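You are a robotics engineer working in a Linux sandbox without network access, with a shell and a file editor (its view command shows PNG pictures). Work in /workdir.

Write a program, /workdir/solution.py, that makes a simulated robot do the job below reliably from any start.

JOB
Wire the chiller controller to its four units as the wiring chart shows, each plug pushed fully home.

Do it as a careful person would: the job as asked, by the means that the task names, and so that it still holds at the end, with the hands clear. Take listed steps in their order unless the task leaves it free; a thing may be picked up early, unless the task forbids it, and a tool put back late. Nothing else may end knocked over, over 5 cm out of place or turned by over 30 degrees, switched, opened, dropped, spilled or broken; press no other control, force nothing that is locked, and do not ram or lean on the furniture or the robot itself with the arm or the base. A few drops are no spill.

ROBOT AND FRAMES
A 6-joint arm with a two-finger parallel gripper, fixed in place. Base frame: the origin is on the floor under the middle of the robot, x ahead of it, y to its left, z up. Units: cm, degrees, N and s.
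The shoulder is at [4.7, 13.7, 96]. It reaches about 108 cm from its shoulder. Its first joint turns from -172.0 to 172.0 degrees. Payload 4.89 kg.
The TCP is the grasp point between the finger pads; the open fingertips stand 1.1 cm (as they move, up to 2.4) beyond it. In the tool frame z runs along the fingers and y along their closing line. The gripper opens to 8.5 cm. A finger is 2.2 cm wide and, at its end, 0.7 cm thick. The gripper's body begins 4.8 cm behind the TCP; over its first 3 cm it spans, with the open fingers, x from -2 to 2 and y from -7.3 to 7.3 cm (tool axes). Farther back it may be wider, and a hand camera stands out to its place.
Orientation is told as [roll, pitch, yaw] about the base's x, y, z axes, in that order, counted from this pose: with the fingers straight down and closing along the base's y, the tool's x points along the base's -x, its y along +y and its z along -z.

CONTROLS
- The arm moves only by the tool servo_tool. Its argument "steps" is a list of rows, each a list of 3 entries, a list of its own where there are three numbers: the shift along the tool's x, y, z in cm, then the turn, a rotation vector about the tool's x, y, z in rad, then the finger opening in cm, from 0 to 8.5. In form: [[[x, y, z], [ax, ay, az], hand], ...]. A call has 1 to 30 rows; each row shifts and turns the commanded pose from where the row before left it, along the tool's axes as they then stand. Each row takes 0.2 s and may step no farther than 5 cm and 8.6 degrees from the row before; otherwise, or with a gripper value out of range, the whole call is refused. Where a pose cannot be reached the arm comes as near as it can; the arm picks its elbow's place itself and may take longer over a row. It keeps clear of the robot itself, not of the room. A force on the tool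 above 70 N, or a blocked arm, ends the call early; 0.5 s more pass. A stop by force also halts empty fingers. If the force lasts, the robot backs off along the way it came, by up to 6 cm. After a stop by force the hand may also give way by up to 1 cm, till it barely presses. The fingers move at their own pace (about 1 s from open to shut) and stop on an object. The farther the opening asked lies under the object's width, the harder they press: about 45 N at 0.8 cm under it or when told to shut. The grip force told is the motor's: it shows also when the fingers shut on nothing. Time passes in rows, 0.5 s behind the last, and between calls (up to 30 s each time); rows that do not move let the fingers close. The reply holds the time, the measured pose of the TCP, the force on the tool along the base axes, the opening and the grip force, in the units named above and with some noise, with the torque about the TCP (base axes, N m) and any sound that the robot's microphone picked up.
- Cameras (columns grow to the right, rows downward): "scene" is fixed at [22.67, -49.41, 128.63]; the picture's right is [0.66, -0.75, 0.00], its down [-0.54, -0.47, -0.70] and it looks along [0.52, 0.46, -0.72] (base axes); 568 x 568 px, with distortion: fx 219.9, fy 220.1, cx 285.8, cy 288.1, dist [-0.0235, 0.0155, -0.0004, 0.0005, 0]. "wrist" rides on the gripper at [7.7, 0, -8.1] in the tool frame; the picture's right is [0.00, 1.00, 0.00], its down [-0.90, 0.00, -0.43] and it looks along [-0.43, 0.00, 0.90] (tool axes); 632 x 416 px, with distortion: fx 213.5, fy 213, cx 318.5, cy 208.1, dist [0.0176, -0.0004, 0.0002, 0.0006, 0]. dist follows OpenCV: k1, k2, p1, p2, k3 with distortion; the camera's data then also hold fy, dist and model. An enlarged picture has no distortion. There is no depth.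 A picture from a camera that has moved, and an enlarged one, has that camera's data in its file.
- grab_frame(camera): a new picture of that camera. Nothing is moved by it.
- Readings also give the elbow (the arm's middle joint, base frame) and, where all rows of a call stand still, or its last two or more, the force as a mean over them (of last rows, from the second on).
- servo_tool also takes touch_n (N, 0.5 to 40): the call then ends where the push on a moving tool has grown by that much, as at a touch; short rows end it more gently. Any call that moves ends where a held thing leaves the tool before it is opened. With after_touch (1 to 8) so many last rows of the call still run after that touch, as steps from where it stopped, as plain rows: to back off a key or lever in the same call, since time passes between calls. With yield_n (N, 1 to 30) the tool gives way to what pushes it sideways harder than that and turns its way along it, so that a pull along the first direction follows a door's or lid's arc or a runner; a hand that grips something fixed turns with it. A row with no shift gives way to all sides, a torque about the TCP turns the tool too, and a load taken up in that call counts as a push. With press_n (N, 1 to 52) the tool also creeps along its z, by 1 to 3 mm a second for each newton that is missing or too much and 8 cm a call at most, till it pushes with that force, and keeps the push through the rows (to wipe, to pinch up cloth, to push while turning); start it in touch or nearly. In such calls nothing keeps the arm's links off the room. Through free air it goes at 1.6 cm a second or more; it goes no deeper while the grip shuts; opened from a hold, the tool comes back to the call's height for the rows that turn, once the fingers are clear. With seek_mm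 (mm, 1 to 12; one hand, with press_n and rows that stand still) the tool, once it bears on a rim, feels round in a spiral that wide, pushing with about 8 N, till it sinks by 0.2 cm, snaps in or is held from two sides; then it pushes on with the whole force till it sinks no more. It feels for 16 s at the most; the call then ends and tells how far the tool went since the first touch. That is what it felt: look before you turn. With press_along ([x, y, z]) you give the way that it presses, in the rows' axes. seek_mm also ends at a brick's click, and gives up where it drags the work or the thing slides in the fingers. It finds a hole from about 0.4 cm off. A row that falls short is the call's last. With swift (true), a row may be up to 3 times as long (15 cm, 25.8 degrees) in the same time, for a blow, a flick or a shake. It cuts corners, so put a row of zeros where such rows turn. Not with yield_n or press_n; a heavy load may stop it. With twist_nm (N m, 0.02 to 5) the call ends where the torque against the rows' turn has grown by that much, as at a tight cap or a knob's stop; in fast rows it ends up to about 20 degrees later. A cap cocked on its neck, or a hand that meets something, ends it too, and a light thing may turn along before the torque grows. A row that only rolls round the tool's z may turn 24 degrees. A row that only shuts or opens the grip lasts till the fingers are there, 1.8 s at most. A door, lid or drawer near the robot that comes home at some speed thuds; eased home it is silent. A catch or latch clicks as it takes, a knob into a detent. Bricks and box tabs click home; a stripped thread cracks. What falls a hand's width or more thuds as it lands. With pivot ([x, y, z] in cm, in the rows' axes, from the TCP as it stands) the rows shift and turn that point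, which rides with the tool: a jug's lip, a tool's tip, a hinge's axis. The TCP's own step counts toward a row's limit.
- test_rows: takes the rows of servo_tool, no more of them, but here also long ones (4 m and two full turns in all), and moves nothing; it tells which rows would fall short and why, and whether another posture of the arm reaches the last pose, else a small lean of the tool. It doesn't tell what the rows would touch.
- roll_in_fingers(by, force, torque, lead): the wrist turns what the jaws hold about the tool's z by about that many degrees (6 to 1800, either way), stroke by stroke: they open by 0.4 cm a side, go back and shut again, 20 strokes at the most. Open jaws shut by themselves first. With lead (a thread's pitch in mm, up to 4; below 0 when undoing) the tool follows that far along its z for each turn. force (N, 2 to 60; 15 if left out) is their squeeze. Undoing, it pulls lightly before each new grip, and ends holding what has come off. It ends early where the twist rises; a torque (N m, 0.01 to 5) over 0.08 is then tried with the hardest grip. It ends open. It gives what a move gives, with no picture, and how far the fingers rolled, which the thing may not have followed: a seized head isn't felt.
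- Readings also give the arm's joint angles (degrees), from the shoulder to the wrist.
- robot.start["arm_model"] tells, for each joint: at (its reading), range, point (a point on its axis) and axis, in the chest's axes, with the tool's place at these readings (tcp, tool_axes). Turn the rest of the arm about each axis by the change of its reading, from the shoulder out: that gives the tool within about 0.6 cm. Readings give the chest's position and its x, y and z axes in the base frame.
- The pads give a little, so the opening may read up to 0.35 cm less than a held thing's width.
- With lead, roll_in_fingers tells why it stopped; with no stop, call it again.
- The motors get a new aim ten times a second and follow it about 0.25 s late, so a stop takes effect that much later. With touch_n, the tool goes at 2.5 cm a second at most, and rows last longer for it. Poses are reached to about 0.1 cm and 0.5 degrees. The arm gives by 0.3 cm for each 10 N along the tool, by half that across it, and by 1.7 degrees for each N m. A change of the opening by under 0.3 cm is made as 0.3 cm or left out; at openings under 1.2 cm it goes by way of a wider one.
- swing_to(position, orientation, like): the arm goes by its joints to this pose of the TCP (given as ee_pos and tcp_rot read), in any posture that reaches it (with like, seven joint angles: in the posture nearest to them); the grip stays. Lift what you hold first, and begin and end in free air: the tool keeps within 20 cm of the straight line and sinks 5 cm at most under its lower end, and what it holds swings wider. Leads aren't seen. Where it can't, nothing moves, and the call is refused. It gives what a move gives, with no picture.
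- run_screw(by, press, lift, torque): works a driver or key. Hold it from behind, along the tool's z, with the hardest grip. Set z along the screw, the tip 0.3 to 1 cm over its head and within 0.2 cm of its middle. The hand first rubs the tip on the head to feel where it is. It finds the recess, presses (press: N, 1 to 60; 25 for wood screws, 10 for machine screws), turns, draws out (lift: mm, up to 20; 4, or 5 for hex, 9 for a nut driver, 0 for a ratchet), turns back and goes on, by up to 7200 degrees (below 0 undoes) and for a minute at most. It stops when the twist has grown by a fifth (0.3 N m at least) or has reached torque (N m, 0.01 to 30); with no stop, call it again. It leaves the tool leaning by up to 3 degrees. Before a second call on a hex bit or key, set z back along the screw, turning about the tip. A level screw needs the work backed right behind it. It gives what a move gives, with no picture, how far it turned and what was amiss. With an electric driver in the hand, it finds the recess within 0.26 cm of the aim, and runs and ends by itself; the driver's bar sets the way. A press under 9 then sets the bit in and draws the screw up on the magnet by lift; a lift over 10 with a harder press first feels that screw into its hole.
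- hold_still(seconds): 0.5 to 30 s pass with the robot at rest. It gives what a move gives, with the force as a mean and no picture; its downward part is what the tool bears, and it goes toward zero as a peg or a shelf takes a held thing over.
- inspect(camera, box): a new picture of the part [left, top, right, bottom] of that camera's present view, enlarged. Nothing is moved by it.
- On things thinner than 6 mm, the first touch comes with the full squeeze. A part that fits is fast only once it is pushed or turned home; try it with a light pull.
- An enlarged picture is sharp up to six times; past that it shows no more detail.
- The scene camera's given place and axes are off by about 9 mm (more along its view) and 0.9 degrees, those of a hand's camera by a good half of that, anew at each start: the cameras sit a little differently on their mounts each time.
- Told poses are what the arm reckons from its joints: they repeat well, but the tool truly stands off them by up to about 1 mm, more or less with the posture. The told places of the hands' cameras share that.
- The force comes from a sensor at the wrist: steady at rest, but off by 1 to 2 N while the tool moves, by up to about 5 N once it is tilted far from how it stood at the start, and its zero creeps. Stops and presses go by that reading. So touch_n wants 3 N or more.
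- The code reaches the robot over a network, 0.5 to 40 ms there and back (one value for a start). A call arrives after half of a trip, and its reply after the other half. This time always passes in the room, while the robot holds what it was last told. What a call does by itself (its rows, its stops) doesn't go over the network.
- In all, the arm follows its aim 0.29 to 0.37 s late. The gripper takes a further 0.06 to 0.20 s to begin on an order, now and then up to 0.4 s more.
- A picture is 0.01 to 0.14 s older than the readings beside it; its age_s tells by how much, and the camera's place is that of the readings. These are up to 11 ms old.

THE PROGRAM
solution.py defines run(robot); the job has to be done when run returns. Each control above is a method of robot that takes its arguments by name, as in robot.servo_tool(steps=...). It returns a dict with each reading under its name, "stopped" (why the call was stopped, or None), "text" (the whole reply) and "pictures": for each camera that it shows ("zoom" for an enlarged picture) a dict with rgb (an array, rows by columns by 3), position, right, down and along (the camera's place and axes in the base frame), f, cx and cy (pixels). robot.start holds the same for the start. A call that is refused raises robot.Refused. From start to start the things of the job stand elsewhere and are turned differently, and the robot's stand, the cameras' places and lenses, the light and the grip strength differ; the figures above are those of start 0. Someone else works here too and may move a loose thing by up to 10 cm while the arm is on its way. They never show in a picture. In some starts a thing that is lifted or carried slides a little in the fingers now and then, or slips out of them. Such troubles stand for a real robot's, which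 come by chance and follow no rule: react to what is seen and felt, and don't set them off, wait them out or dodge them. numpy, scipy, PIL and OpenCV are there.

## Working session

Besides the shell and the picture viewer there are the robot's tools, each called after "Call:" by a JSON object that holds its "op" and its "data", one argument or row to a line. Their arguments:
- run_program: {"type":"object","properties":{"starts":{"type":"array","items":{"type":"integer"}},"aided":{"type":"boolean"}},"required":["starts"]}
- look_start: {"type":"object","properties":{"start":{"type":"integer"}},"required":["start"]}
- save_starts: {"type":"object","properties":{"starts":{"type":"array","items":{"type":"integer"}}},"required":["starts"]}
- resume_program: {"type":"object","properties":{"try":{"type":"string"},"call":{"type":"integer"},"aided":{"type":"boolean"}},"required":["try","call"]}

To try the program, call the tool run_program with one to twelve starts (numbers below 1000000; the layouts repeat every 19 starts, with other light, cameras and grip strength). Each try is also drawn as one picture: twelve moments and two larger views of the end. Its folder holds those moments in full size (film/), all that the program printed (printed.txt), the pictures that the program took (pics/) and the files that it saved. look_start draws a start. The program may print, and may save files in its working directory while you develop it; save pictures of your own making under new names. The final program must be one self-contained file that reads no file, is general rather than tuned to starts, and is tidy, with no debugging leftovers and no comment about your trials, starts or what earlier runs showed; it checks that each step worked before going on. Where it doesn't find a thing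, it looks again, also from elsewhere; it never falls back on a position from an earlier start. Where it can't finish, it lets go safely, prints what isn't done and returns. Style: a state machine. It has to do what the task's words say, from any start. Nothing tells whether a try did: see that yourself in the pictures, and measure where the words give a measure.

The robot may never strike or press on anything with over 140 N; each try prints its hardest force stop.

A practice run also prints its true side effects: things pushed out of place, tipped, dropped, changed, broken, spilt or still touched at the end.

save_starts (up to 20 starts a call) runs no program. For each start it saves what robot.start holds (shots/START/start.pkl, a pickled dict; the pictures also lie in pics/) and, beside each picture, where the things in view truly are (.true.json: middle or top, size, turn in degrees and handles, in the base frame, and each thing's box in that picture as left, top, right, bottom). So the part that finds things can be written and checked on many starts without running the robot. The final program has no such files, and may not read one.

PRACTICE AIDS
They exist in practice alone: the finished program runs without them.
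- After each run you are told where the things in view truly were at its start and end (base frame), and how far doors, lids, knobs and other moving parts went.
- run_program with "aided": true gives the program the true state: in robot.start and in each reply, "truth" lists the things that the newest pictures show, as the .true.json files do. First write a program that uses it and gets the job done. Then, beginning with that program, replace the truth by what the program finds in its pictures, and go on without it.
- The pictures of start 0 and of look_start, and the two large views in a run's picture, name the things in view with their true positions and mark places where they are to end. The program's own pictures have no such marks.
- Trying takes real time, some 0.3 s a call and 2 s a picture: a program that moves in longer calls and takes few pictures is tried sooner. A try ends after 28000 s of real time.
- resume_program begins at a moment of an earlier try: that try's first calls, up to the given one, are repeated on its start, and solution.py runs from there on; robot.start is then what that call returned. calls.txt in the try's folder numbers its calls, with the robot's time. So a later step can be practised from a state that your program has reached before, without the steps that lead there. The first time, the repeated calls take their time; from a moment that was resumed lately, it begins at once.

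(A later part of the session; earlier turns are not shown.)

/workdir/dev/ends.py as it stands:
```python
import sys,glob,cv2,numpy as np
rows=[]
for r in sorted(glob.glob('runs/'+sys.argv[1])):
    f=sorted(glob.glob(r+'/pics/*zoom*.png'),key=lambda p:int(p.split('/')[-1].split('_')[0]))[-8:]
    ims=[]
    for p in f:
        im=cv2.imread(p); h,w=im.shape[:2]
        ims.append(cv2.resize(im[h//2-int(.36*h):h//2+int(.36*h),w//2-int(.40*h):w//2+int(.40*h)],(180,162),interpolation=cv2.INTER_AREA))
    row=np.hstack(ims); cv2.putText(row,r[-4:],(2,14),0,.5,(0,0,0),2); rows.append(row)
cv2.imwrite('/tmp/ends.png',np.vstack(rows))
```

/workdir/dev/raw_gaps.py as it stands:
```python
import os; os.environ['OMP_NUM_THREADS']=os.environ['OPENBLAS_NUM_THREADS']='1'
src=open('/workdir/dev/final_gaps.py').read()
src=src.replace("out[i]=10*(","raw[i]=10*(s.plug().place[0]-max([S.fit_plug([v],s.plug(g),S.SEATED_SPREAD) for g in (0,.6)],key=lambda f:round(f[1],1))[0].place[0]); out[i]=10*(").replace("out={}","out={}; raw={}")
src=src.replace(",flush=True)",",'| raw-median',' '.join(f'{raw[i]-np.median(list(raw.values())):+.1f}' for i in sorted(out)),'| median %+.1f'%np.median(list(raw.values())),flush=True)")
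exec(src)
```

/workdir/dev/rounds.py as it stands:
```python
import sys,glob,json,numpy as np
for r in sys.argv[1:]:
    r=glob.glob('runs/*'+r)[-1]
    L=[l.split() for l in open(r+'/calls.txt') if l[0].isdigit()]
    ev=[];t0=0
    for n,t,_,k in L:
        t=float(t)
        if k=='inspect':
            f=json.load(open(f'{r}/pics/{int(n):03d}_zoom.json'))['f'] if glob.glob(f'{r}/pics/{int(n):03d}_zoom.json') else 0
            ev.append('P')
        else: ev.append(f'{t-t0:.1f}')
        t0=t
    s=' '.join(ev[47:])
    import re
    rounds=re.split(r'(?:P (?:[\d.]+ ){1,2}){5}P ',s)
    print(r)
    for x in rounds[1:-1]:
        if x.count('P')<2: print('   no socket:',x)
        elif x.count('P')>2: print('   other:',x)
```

```bash
cd /workdir && md5sum solution.py dev/final_candidate_4.py runs/039_start12379/solution.py; cat runs/039_*/printed.txt | wc -c; python3 dev/raw_gaps.py '039_*'; python3 dev/ends.py '039_*'; python3 dev/rounds.py $(ls runs | grep '^03[89]' | cut -d_ -f2) | cut -c1-150
```

```text
a569a348cdf465a6efeb4d010c3ea377  solution.py
a569a348cdf465a6efeb4d010c3ea377  dev/final_candidate_4.py
a569a348cdf465a6efeb4d010c3ea377  runs/039_start12379/solution.py
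0
039_start12370 mm over flush: +0.2 +0.0 +0.1 +0.0 -0.2 -0.0 +0.1 -0.0 | raw-median -0.1 +0.1 +0.6 +0.2 +0.1 -0.2 -0.3 -0.1 | median -0.1
039_start12371 mm over flush: -0.0 -0.1 -0.1 -0.1 -0.1 +0.1 +0.1 +0.4 | raw-median -0.0 +0.0 -0.2 +0.1 -0.2 -0.3 +0.3 +0.4 | median -0.2
039_start12372 mm over flush: +0.2 +0.1 -0.0 +0.2 -0.2 +0.2 +0.2 +0.3 | raw-median +0.0 -0.0 +0.0 +0.1 -0.3 -0.3 -0.3 +0.0 | median +0.4
039_start12373 mm over flush: -0.0 -0.0 -0.0 +0.0 -0.1 -0.1 +0.0 -0.1 | raw-median +0.1 +0.1 +0.1 -0.2 -0.4 +0.0 -0.0 -0.0 | median -0.2
039_start12374 mm over flush: +0.1 -0.0 +0.1 -0.1 +0.1 +0.1 +0.0 +0.1 | raw-median +0.2 +0.0 -0.0 -0.2 -0.7 -0.0 +0.1 +0.1 | median +0.2
039_start12375 mm over flush: +0.2 +0.2 +0.3 +0.2 -0.1 +0.2 +0.1 +0.2 | raw-median +0.0 +0.2 +0.1 -0.0 -0.6 -0.5 +0.2 -0.1 | median +0.4
039_start12376 mm over flush: +0.1 -0.0 +0.0 +0.0 +0.1 +0.1 -0.0 +0.0 | raw-median +0.4 +0.0 -0.1 +0.1 -0.0 -0.2 +0.0 -0.4 | median -0.1
039_start12377 mm over flush: -0.1 +0.1 +0.1 -0.0 -0.1 -0.0 -0.0 +0.2 | raw-median +0.1 +0.1 +0.2 -0.1 -0.4 +0.1 -0.2 -0.3 | median -0.1
039_start12378 mm over flush: +0.1 +0.2 +0.1 -0.0 +0.2 +0.2 +0.1 -0.0 | raw-median +0.5 +0.3 -0.2 -0.3 -0.1 +0.3 +0.1 -0.2 | median +0.2
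039_start12379 mm over flush: +0.1 -0.0 -0.1 -0.1 -0.1 -0.1 +0.1 -0.0 | raw-median +0.3 +0.3 -0.3 -0.1 +0.0 +0.0 -0.0 -0.0 | median -0.5
runs/038_start12360
   no socket: 2.6 1.8 P 1.9 2.5 1.8 11.3 11.5 11.6 11.3 11.0 7.4 1.8 1.5 7.1 2.2 
   no socket: 2.6 1.8 P 1.9 2.5 1.8 11.0 11.8 11.9 11.8 11.3 11.0 6.3 2.2 1.7 7.1 2.1 
runs/038_start12361
   no socket: 2.2 1.8 P 1.8 2.4 1.8 11.0 11.3 11.8 11.4 11.0 7.7 2.1 1.6 7.1 2.6 
   no socket: 2.0 1.8 P 1.8 2.4 1.8 11.1 12.0 11.8 11.7 11.2 11.3 5.8 2.0 1.6 7.1 3.4 
runs/038_start12362
   no socket: 2.4 1.9 P 1.9 2.4 1.7 11.4 11.0 11.6 11.4 11.1 8.2 2.2 1.9 7.2 2.5 
   no socket: 2.2 1.9 P 1.9 2.5 1.9 11.0 11.6 1.5 11.3 11.5 11.0 2.5 2.3 1.7 7.2 2.2 
   no socket: 2.1 1.9 P 1.9 2.5 1.9 11.2 1.3 10.3 2.1 1.7 7.2 2.3 
   no socket: 2.2 1.8 1.8 2.5 1.9 11.7 10.7 11.8 11.3 11.1 4.1 2.0 1.7 7.2 2.7 
   no socket: 2.6 1.8 P 1.8 2.5 1.7 11.5 1.3 9.5 2.3 1.5 7.1 2.3 
   no socket: 2.8 1.8 P 1.8 2.5 1.9 10.9 11.4 11.4 11.2 11.6 1.3 1.9 2.3 1.7 7.2 2.1 
runs/038_start12363
   no socket: 2.1 1.8 P 1.8 2.4 1.8 11.3 11.0 11.8 11.5 11.1 10.1 2.2 1.5 7.1 2.8 
   no socket: 2.0 1.8 P 1.9 2.4 1.8 11.1 11.9 11.3 11.3 11.4 2.9 2.0 1.6 7.1 3.5 
   no socket: 3.8 1.8 1.7 2.4 1.8 11.3 10.8 11.7 11.7 11.3 11.0 2.6 2.2 1.8 7.1 2.8 
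   no socket: 2.5 1.8 P 1.8 2.4 1.8 1.6 6.9 2.2 
   no socket: 2.1 1.8 P 1.8 2.4 1.6 7.4 5.0 1.6 1.6 6.5 4.9 
   no socket: 4.1 1.8 P 1.9 2.4 1.9 7.3 1.2 4.1 1.9 1.6 6.9 2.8 
runs/038_start12364
   no socket: 2.4 1.8 P 1.8 2.6 1.8 11.7 10.5 11.7 11.4 10.9 7.7 2.1 1.6 7.1 2.4 
   no socket: 2.1 1.7 P 1.8 2.6 1.8 11.7 11.5 11.7 11.2 10.8 7.3 1.8 1.6 6.8 3.2 
runs/038_start12365
   no socket: 2.1 1.8 P 1.9 2.4 1.9 10.9 11.4 11.6 11.5 11.3 11.0 4.0 2.3 1.4 7.2 2.7 
   no socket: 4.0 1.9 P 1.9 2.7 1.9 11.3 11.4 11.6 11.4 10.2 10.3 2.0 1.7 7.2 3.0 
   no socket: 2.1 1.9 P 1.9 2.5 1.8 11.1 11.6 11.5 11.4 11.1 1.9 2.2 1.5 7.2 3.0 
   no socket: 2.3 1.9 P 1.9 2.6 1.9 11.7 10.6 11.6 11.5 11.1 7.7 2.1 1.4 7.2 2.1 
   no socket: 2.4 1.9 P 1.8 2.5 1.9 11.0 11.3 11.9 11.8 11.7 11.3 11.1 2.2 2.0 1.5 7.2 2.2 
runs/038_start12366
   no socket: 2.6 2.0 P 2.0 2.5 1.9 11.2 11.5 11.6 11.5 11.1 7.8 2.3 1.7 7.1 2.6 
   no socket: 2.6 1.9 P 1.9 2.5 2.0 11.0 11.5 11.7 11.6 11.1 7.4 2.4 1.7 7.2 2.3 
runs/038_start12367
   no socket: 2.2 1.8 P 1.8 2.5 1.6 11.5 10.6 11.9 11.5 11.1 10.3 2.1 1.6 7.1 2.7 
   no socket: 2.3 1.9 P 1.8 2.5 1.8 11.5 11.2 11.5 11.4 11.0 2.1 2.3 1.6 7.2 2.0 
runs/038_start12368
   no socket: 2.3 1.9 P 1.9 2.5 1.9 11.3 11.0 11.9 11.4 11.3 6.2 2.3 1.7 5.5 2.5 
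   no socket: 2.3 1.9 P 1.9 2.5 1.7 11.3 11.2 11.7 11.5 11.4 9.0 2.1 1.7 7.1 2.9 
   no socket: 1.8 
   no socket: 2.2 1.9 1.8 2.7 1.7 1.5 1.5 1.5 1.4 1.5 1.9 1.5 1.7 2.3 5.1 2.3 
runs/038_start12369
   no socket: 2.2 1.9 P 1.9 2.5 2.0 11.2 11.5 11.9 11.7 11.2 10.7 2.1 1.8 7.2 2.5 
   no socket: 2.2 2.0 P 1.9 2.5 2.0 11.4 11.6 11.4 11.5 11.1 2.2 2.4 1.7 7.2 2.3 
   no socket: 2.2 1.9 P 1.9 2.5 1.8 11.4 11.4 11.1 11.3 8.9 2.1 1.5 7.0 3.5 
runs/039_start12370
   no socket: 2.1 1.9 P 1.8 2.5 1.9 11.4 11.4 11.9 11.7 11.2 11.2 3.7 2.0 1.7 7.1 2.1 
   no socket: 2.4 1.9 P 1.9 2.4 1.9 11.7 11.9 11.7 11.6 11.5 11.2 2.9 2.1 1.7 7.1 3.4 
runs/039_start12371
   no socket: 2.7 1.9 P 1.8 2.5 1.8 10.8 11.3 11.9 11.8 11.5 11.2 10.8 1.9 1.5 6.9 2.0 
   no socket: 2.5 1.9 P 1.8 2.4 1.9 11.1 11.3 11.8 11.1 11.4 5.5 2.0 1.6 7.0 3.4 
runs/039_start12372
   no socket: 2.1 1.8 P 1.8 2.6 1.6 11.6 10.6 11.8 11.4 11.0 9.8 2.2 1.6 7.1 2.6 
   no socket: 4.3 1.8 1.7 2.4 1.8 11.5 11.9 11.6 11.4 10.7 2.0 1.6 7.1 2.1 
   no socket: 2.1 1.8 P 1.8 2.4 1.8 11.2 11.0 11.8 11.5 11.2 8.3 2.2 1.6 7.1 2.4 
   no socket: 2.4 1.8 1.7 2.4 2.0 11.6 11.0 11.5 11.5 11.2 3.7 2.2 1.5 7.1 2.2 
runs/039_start12373
   no socket: 2.1 1.8 P 1.8 2.4 2.0 11.4 11.6 11.9 11.4 11.1 9.2 2.0 1.7 7.1 2.4 
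   no socket: 2.2 1.8 P 1.9 2.4 1.9 11.5 11.9 11.9 11.8 11.2 11.2 5.5 2.1 1.6 7.1 2.3 
runs/039_start12374
   no socket: 2.4 1.9 P 1.9 2.5 1.6 11.0 11.3 11.8 11.7 11.3 11.3 6.7 2.0 1.7 7.2 2.1 
   no socket: 2.2 1.9 P 1.9 2.5 1.9 11.2 11.5 11.6 11.2 11.0 6.3 2.3 1.7 7.2 3.2 
runs/039_start12375
   no socket: 2.4 1.9 P 1.9 2.5 1.7 11.3 10.9 11.6 11.3 11.2 7.4 1.8 1.7 7.1 2.0 
   no socket: 2.8 1.9 P 1.9 2.4 1.9 11.3 11.4 11.3 11.2 11.3 2.2 1.9 1.7 7.1 3.5 
runs/039_start12376
   no socket: 2.2 1.8 P 1.8 2.5 1.6 11.2 11.1 11.5 11.3 11.1 3.3 1.8 1.5 7.0 2.0 
   no socket: 2.4 1.8 P 1.8 2.5 1.8 11.2 11.0 11.7 11.1 10.9 4.0 1.8 1.7 7.1 2.2 
   no socket: 1.8 
   no socket: 3.1 1.9 1.7 2.4 1.6 1.4 1.4 1.5 1.4 1.4 1.4 2.0 1.4 2.1 2.2 5.1 2.4 
   no socket: 1.7 
   no socket: 2.6 1.8 1.7 2.4 1.6 1.4 1.4 1.4 1.5 1.4 1.8 1.4 1.4 2.2 5.1 2.4 
runs/039_start12377
   no socket: 2.3 1.8 P 1.9 2.5 1.6 11.7 10.6 11.6 11.3 11.0 5.9 2.2 1.7 7.2 2.2 
   no socket: 2.1 1.9 P 1.9 2.5 1.8 11.2 11.5 1.4 11.5 11.5 11.2 2.1 2.3 1.7 7.1 2.1 
runs/039_start12378
   no socket: 2.2 1.9 P 1.9 2.5 1.7 11.2 11.1 11.9 11.5 11.2 9.9 2.3 1.7 7.2 2.7 
   no socket: 2.4 1.9 P 1.9 2.5 1.7 11.2 11.4 1.5 11.6 11.5 11.7 8.8 2.1 1.7 7.2 3.3 
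   no socket: 2.7 1.9 P 1.9 2.5 2.1 11.5 11.4 1.5 11.2 11.1 9.5 2.1 1.7 7.2 2.9 
runs/039_start12379
   no socket: 2.6 1.8 P 1.9 2.4 1.8 11.3 11.5 11.8 11.4 11.0 6.9 2.2 1.5 7.1 2.2 
   no socket: 2.5 1.9 P 1.9 2.4 1.6 11.1 11.7 11.8 11.9 11.1 11.1 5.9 2.0 1.6 7.2 2.0 
   no socket: 2.1 1.9 1.7 2.4 1.9 3.4 1.6 6.8 2.0 
```

View /tmp/ends.png

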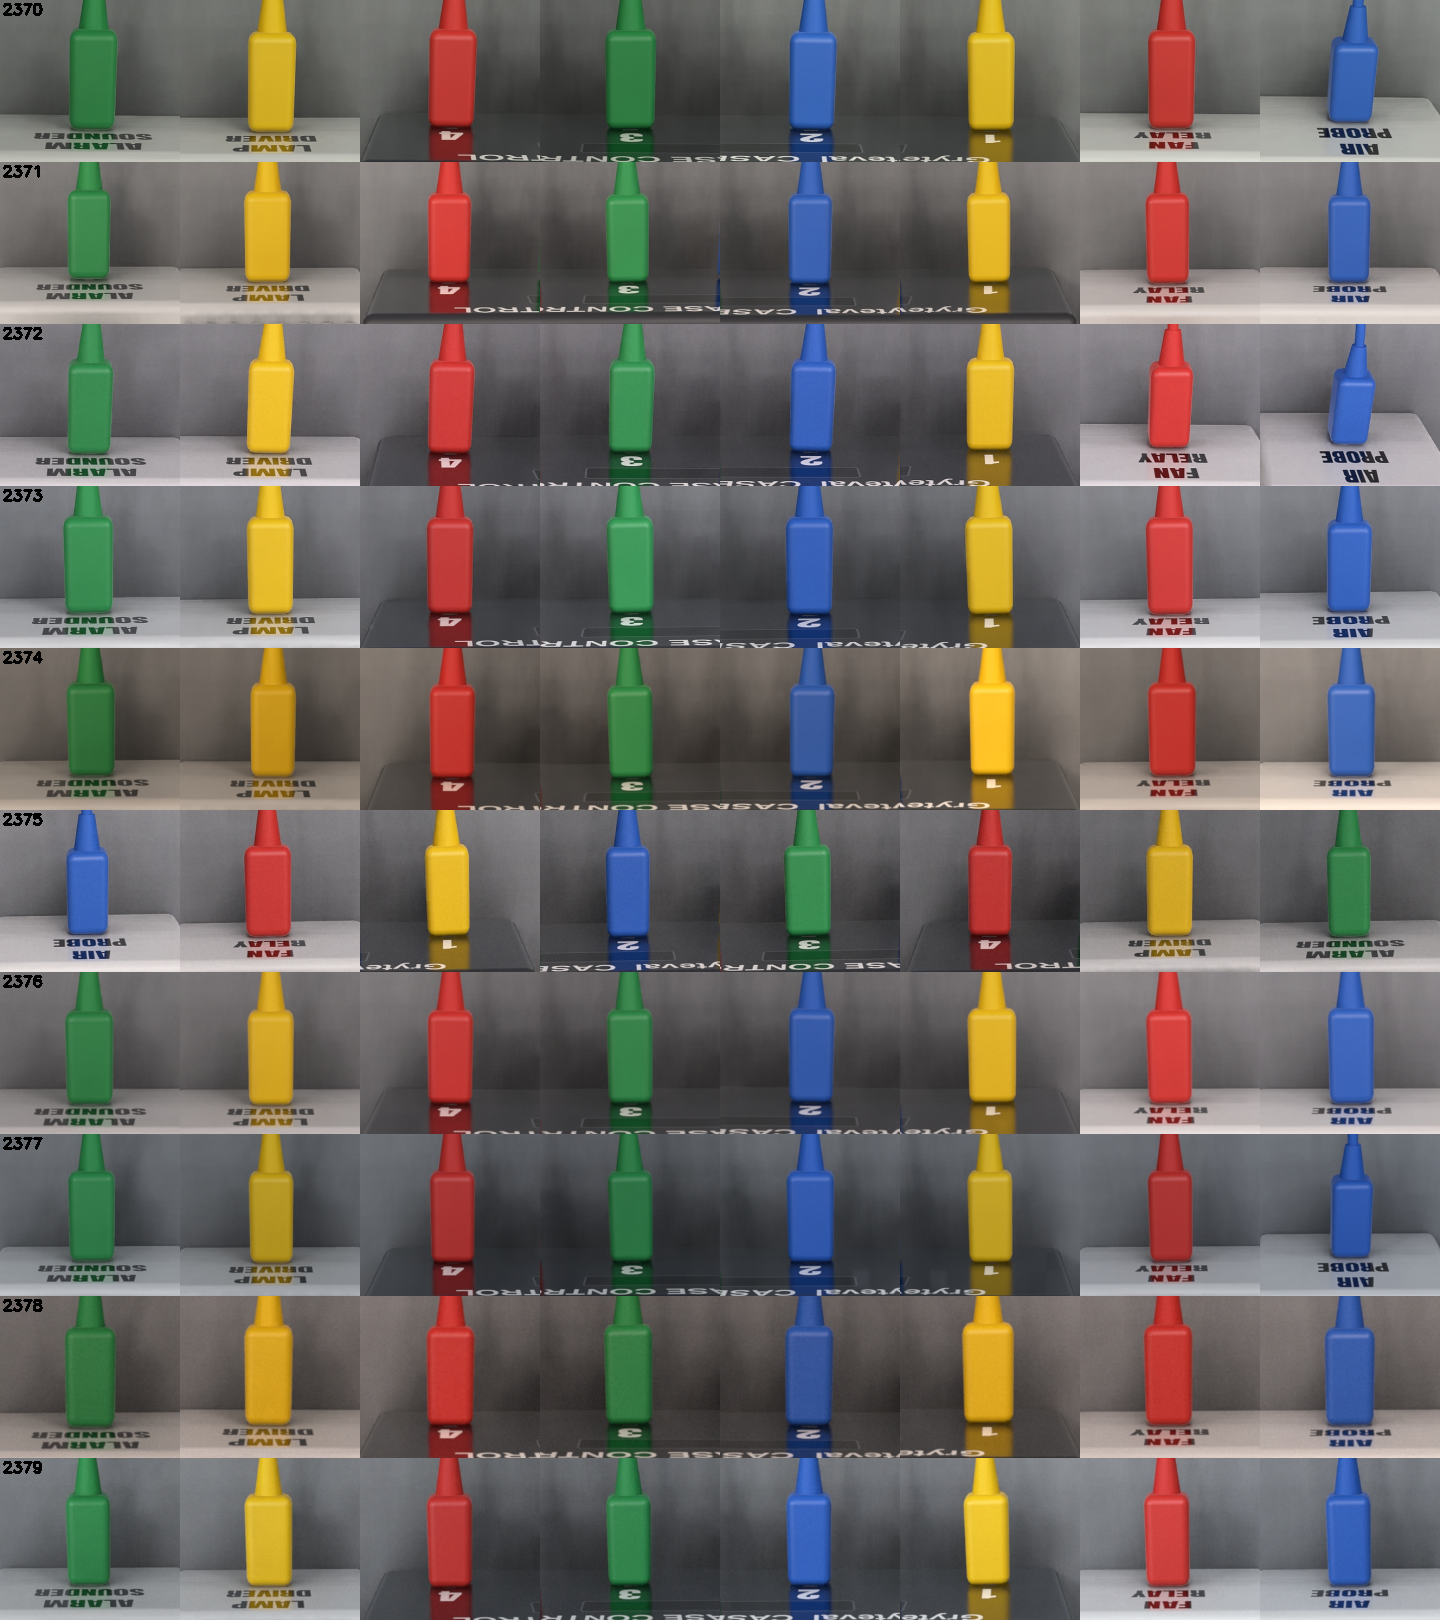

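View /workdir/runs/039_start12379/film.png

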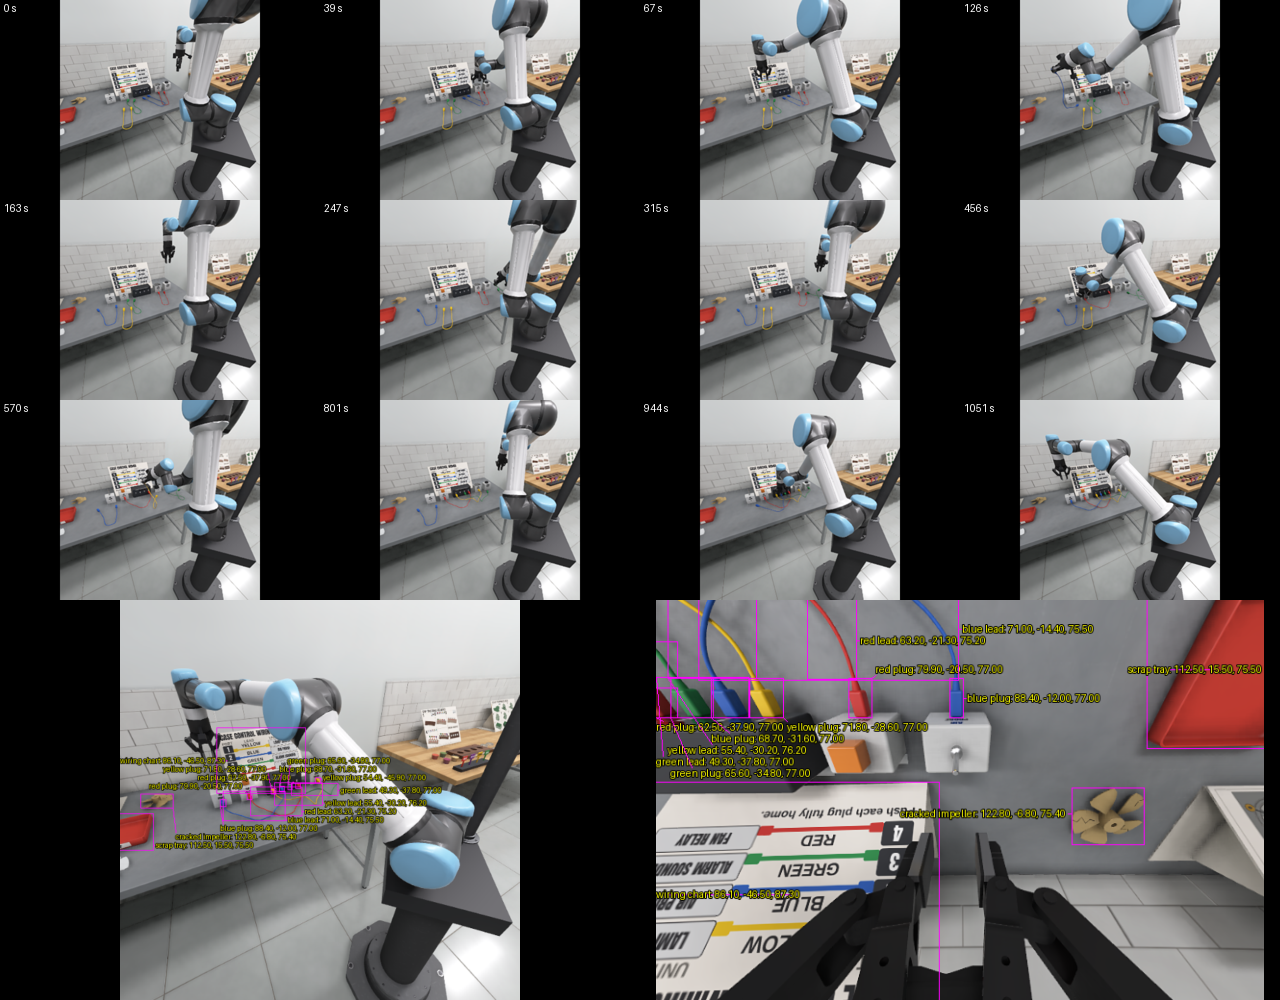

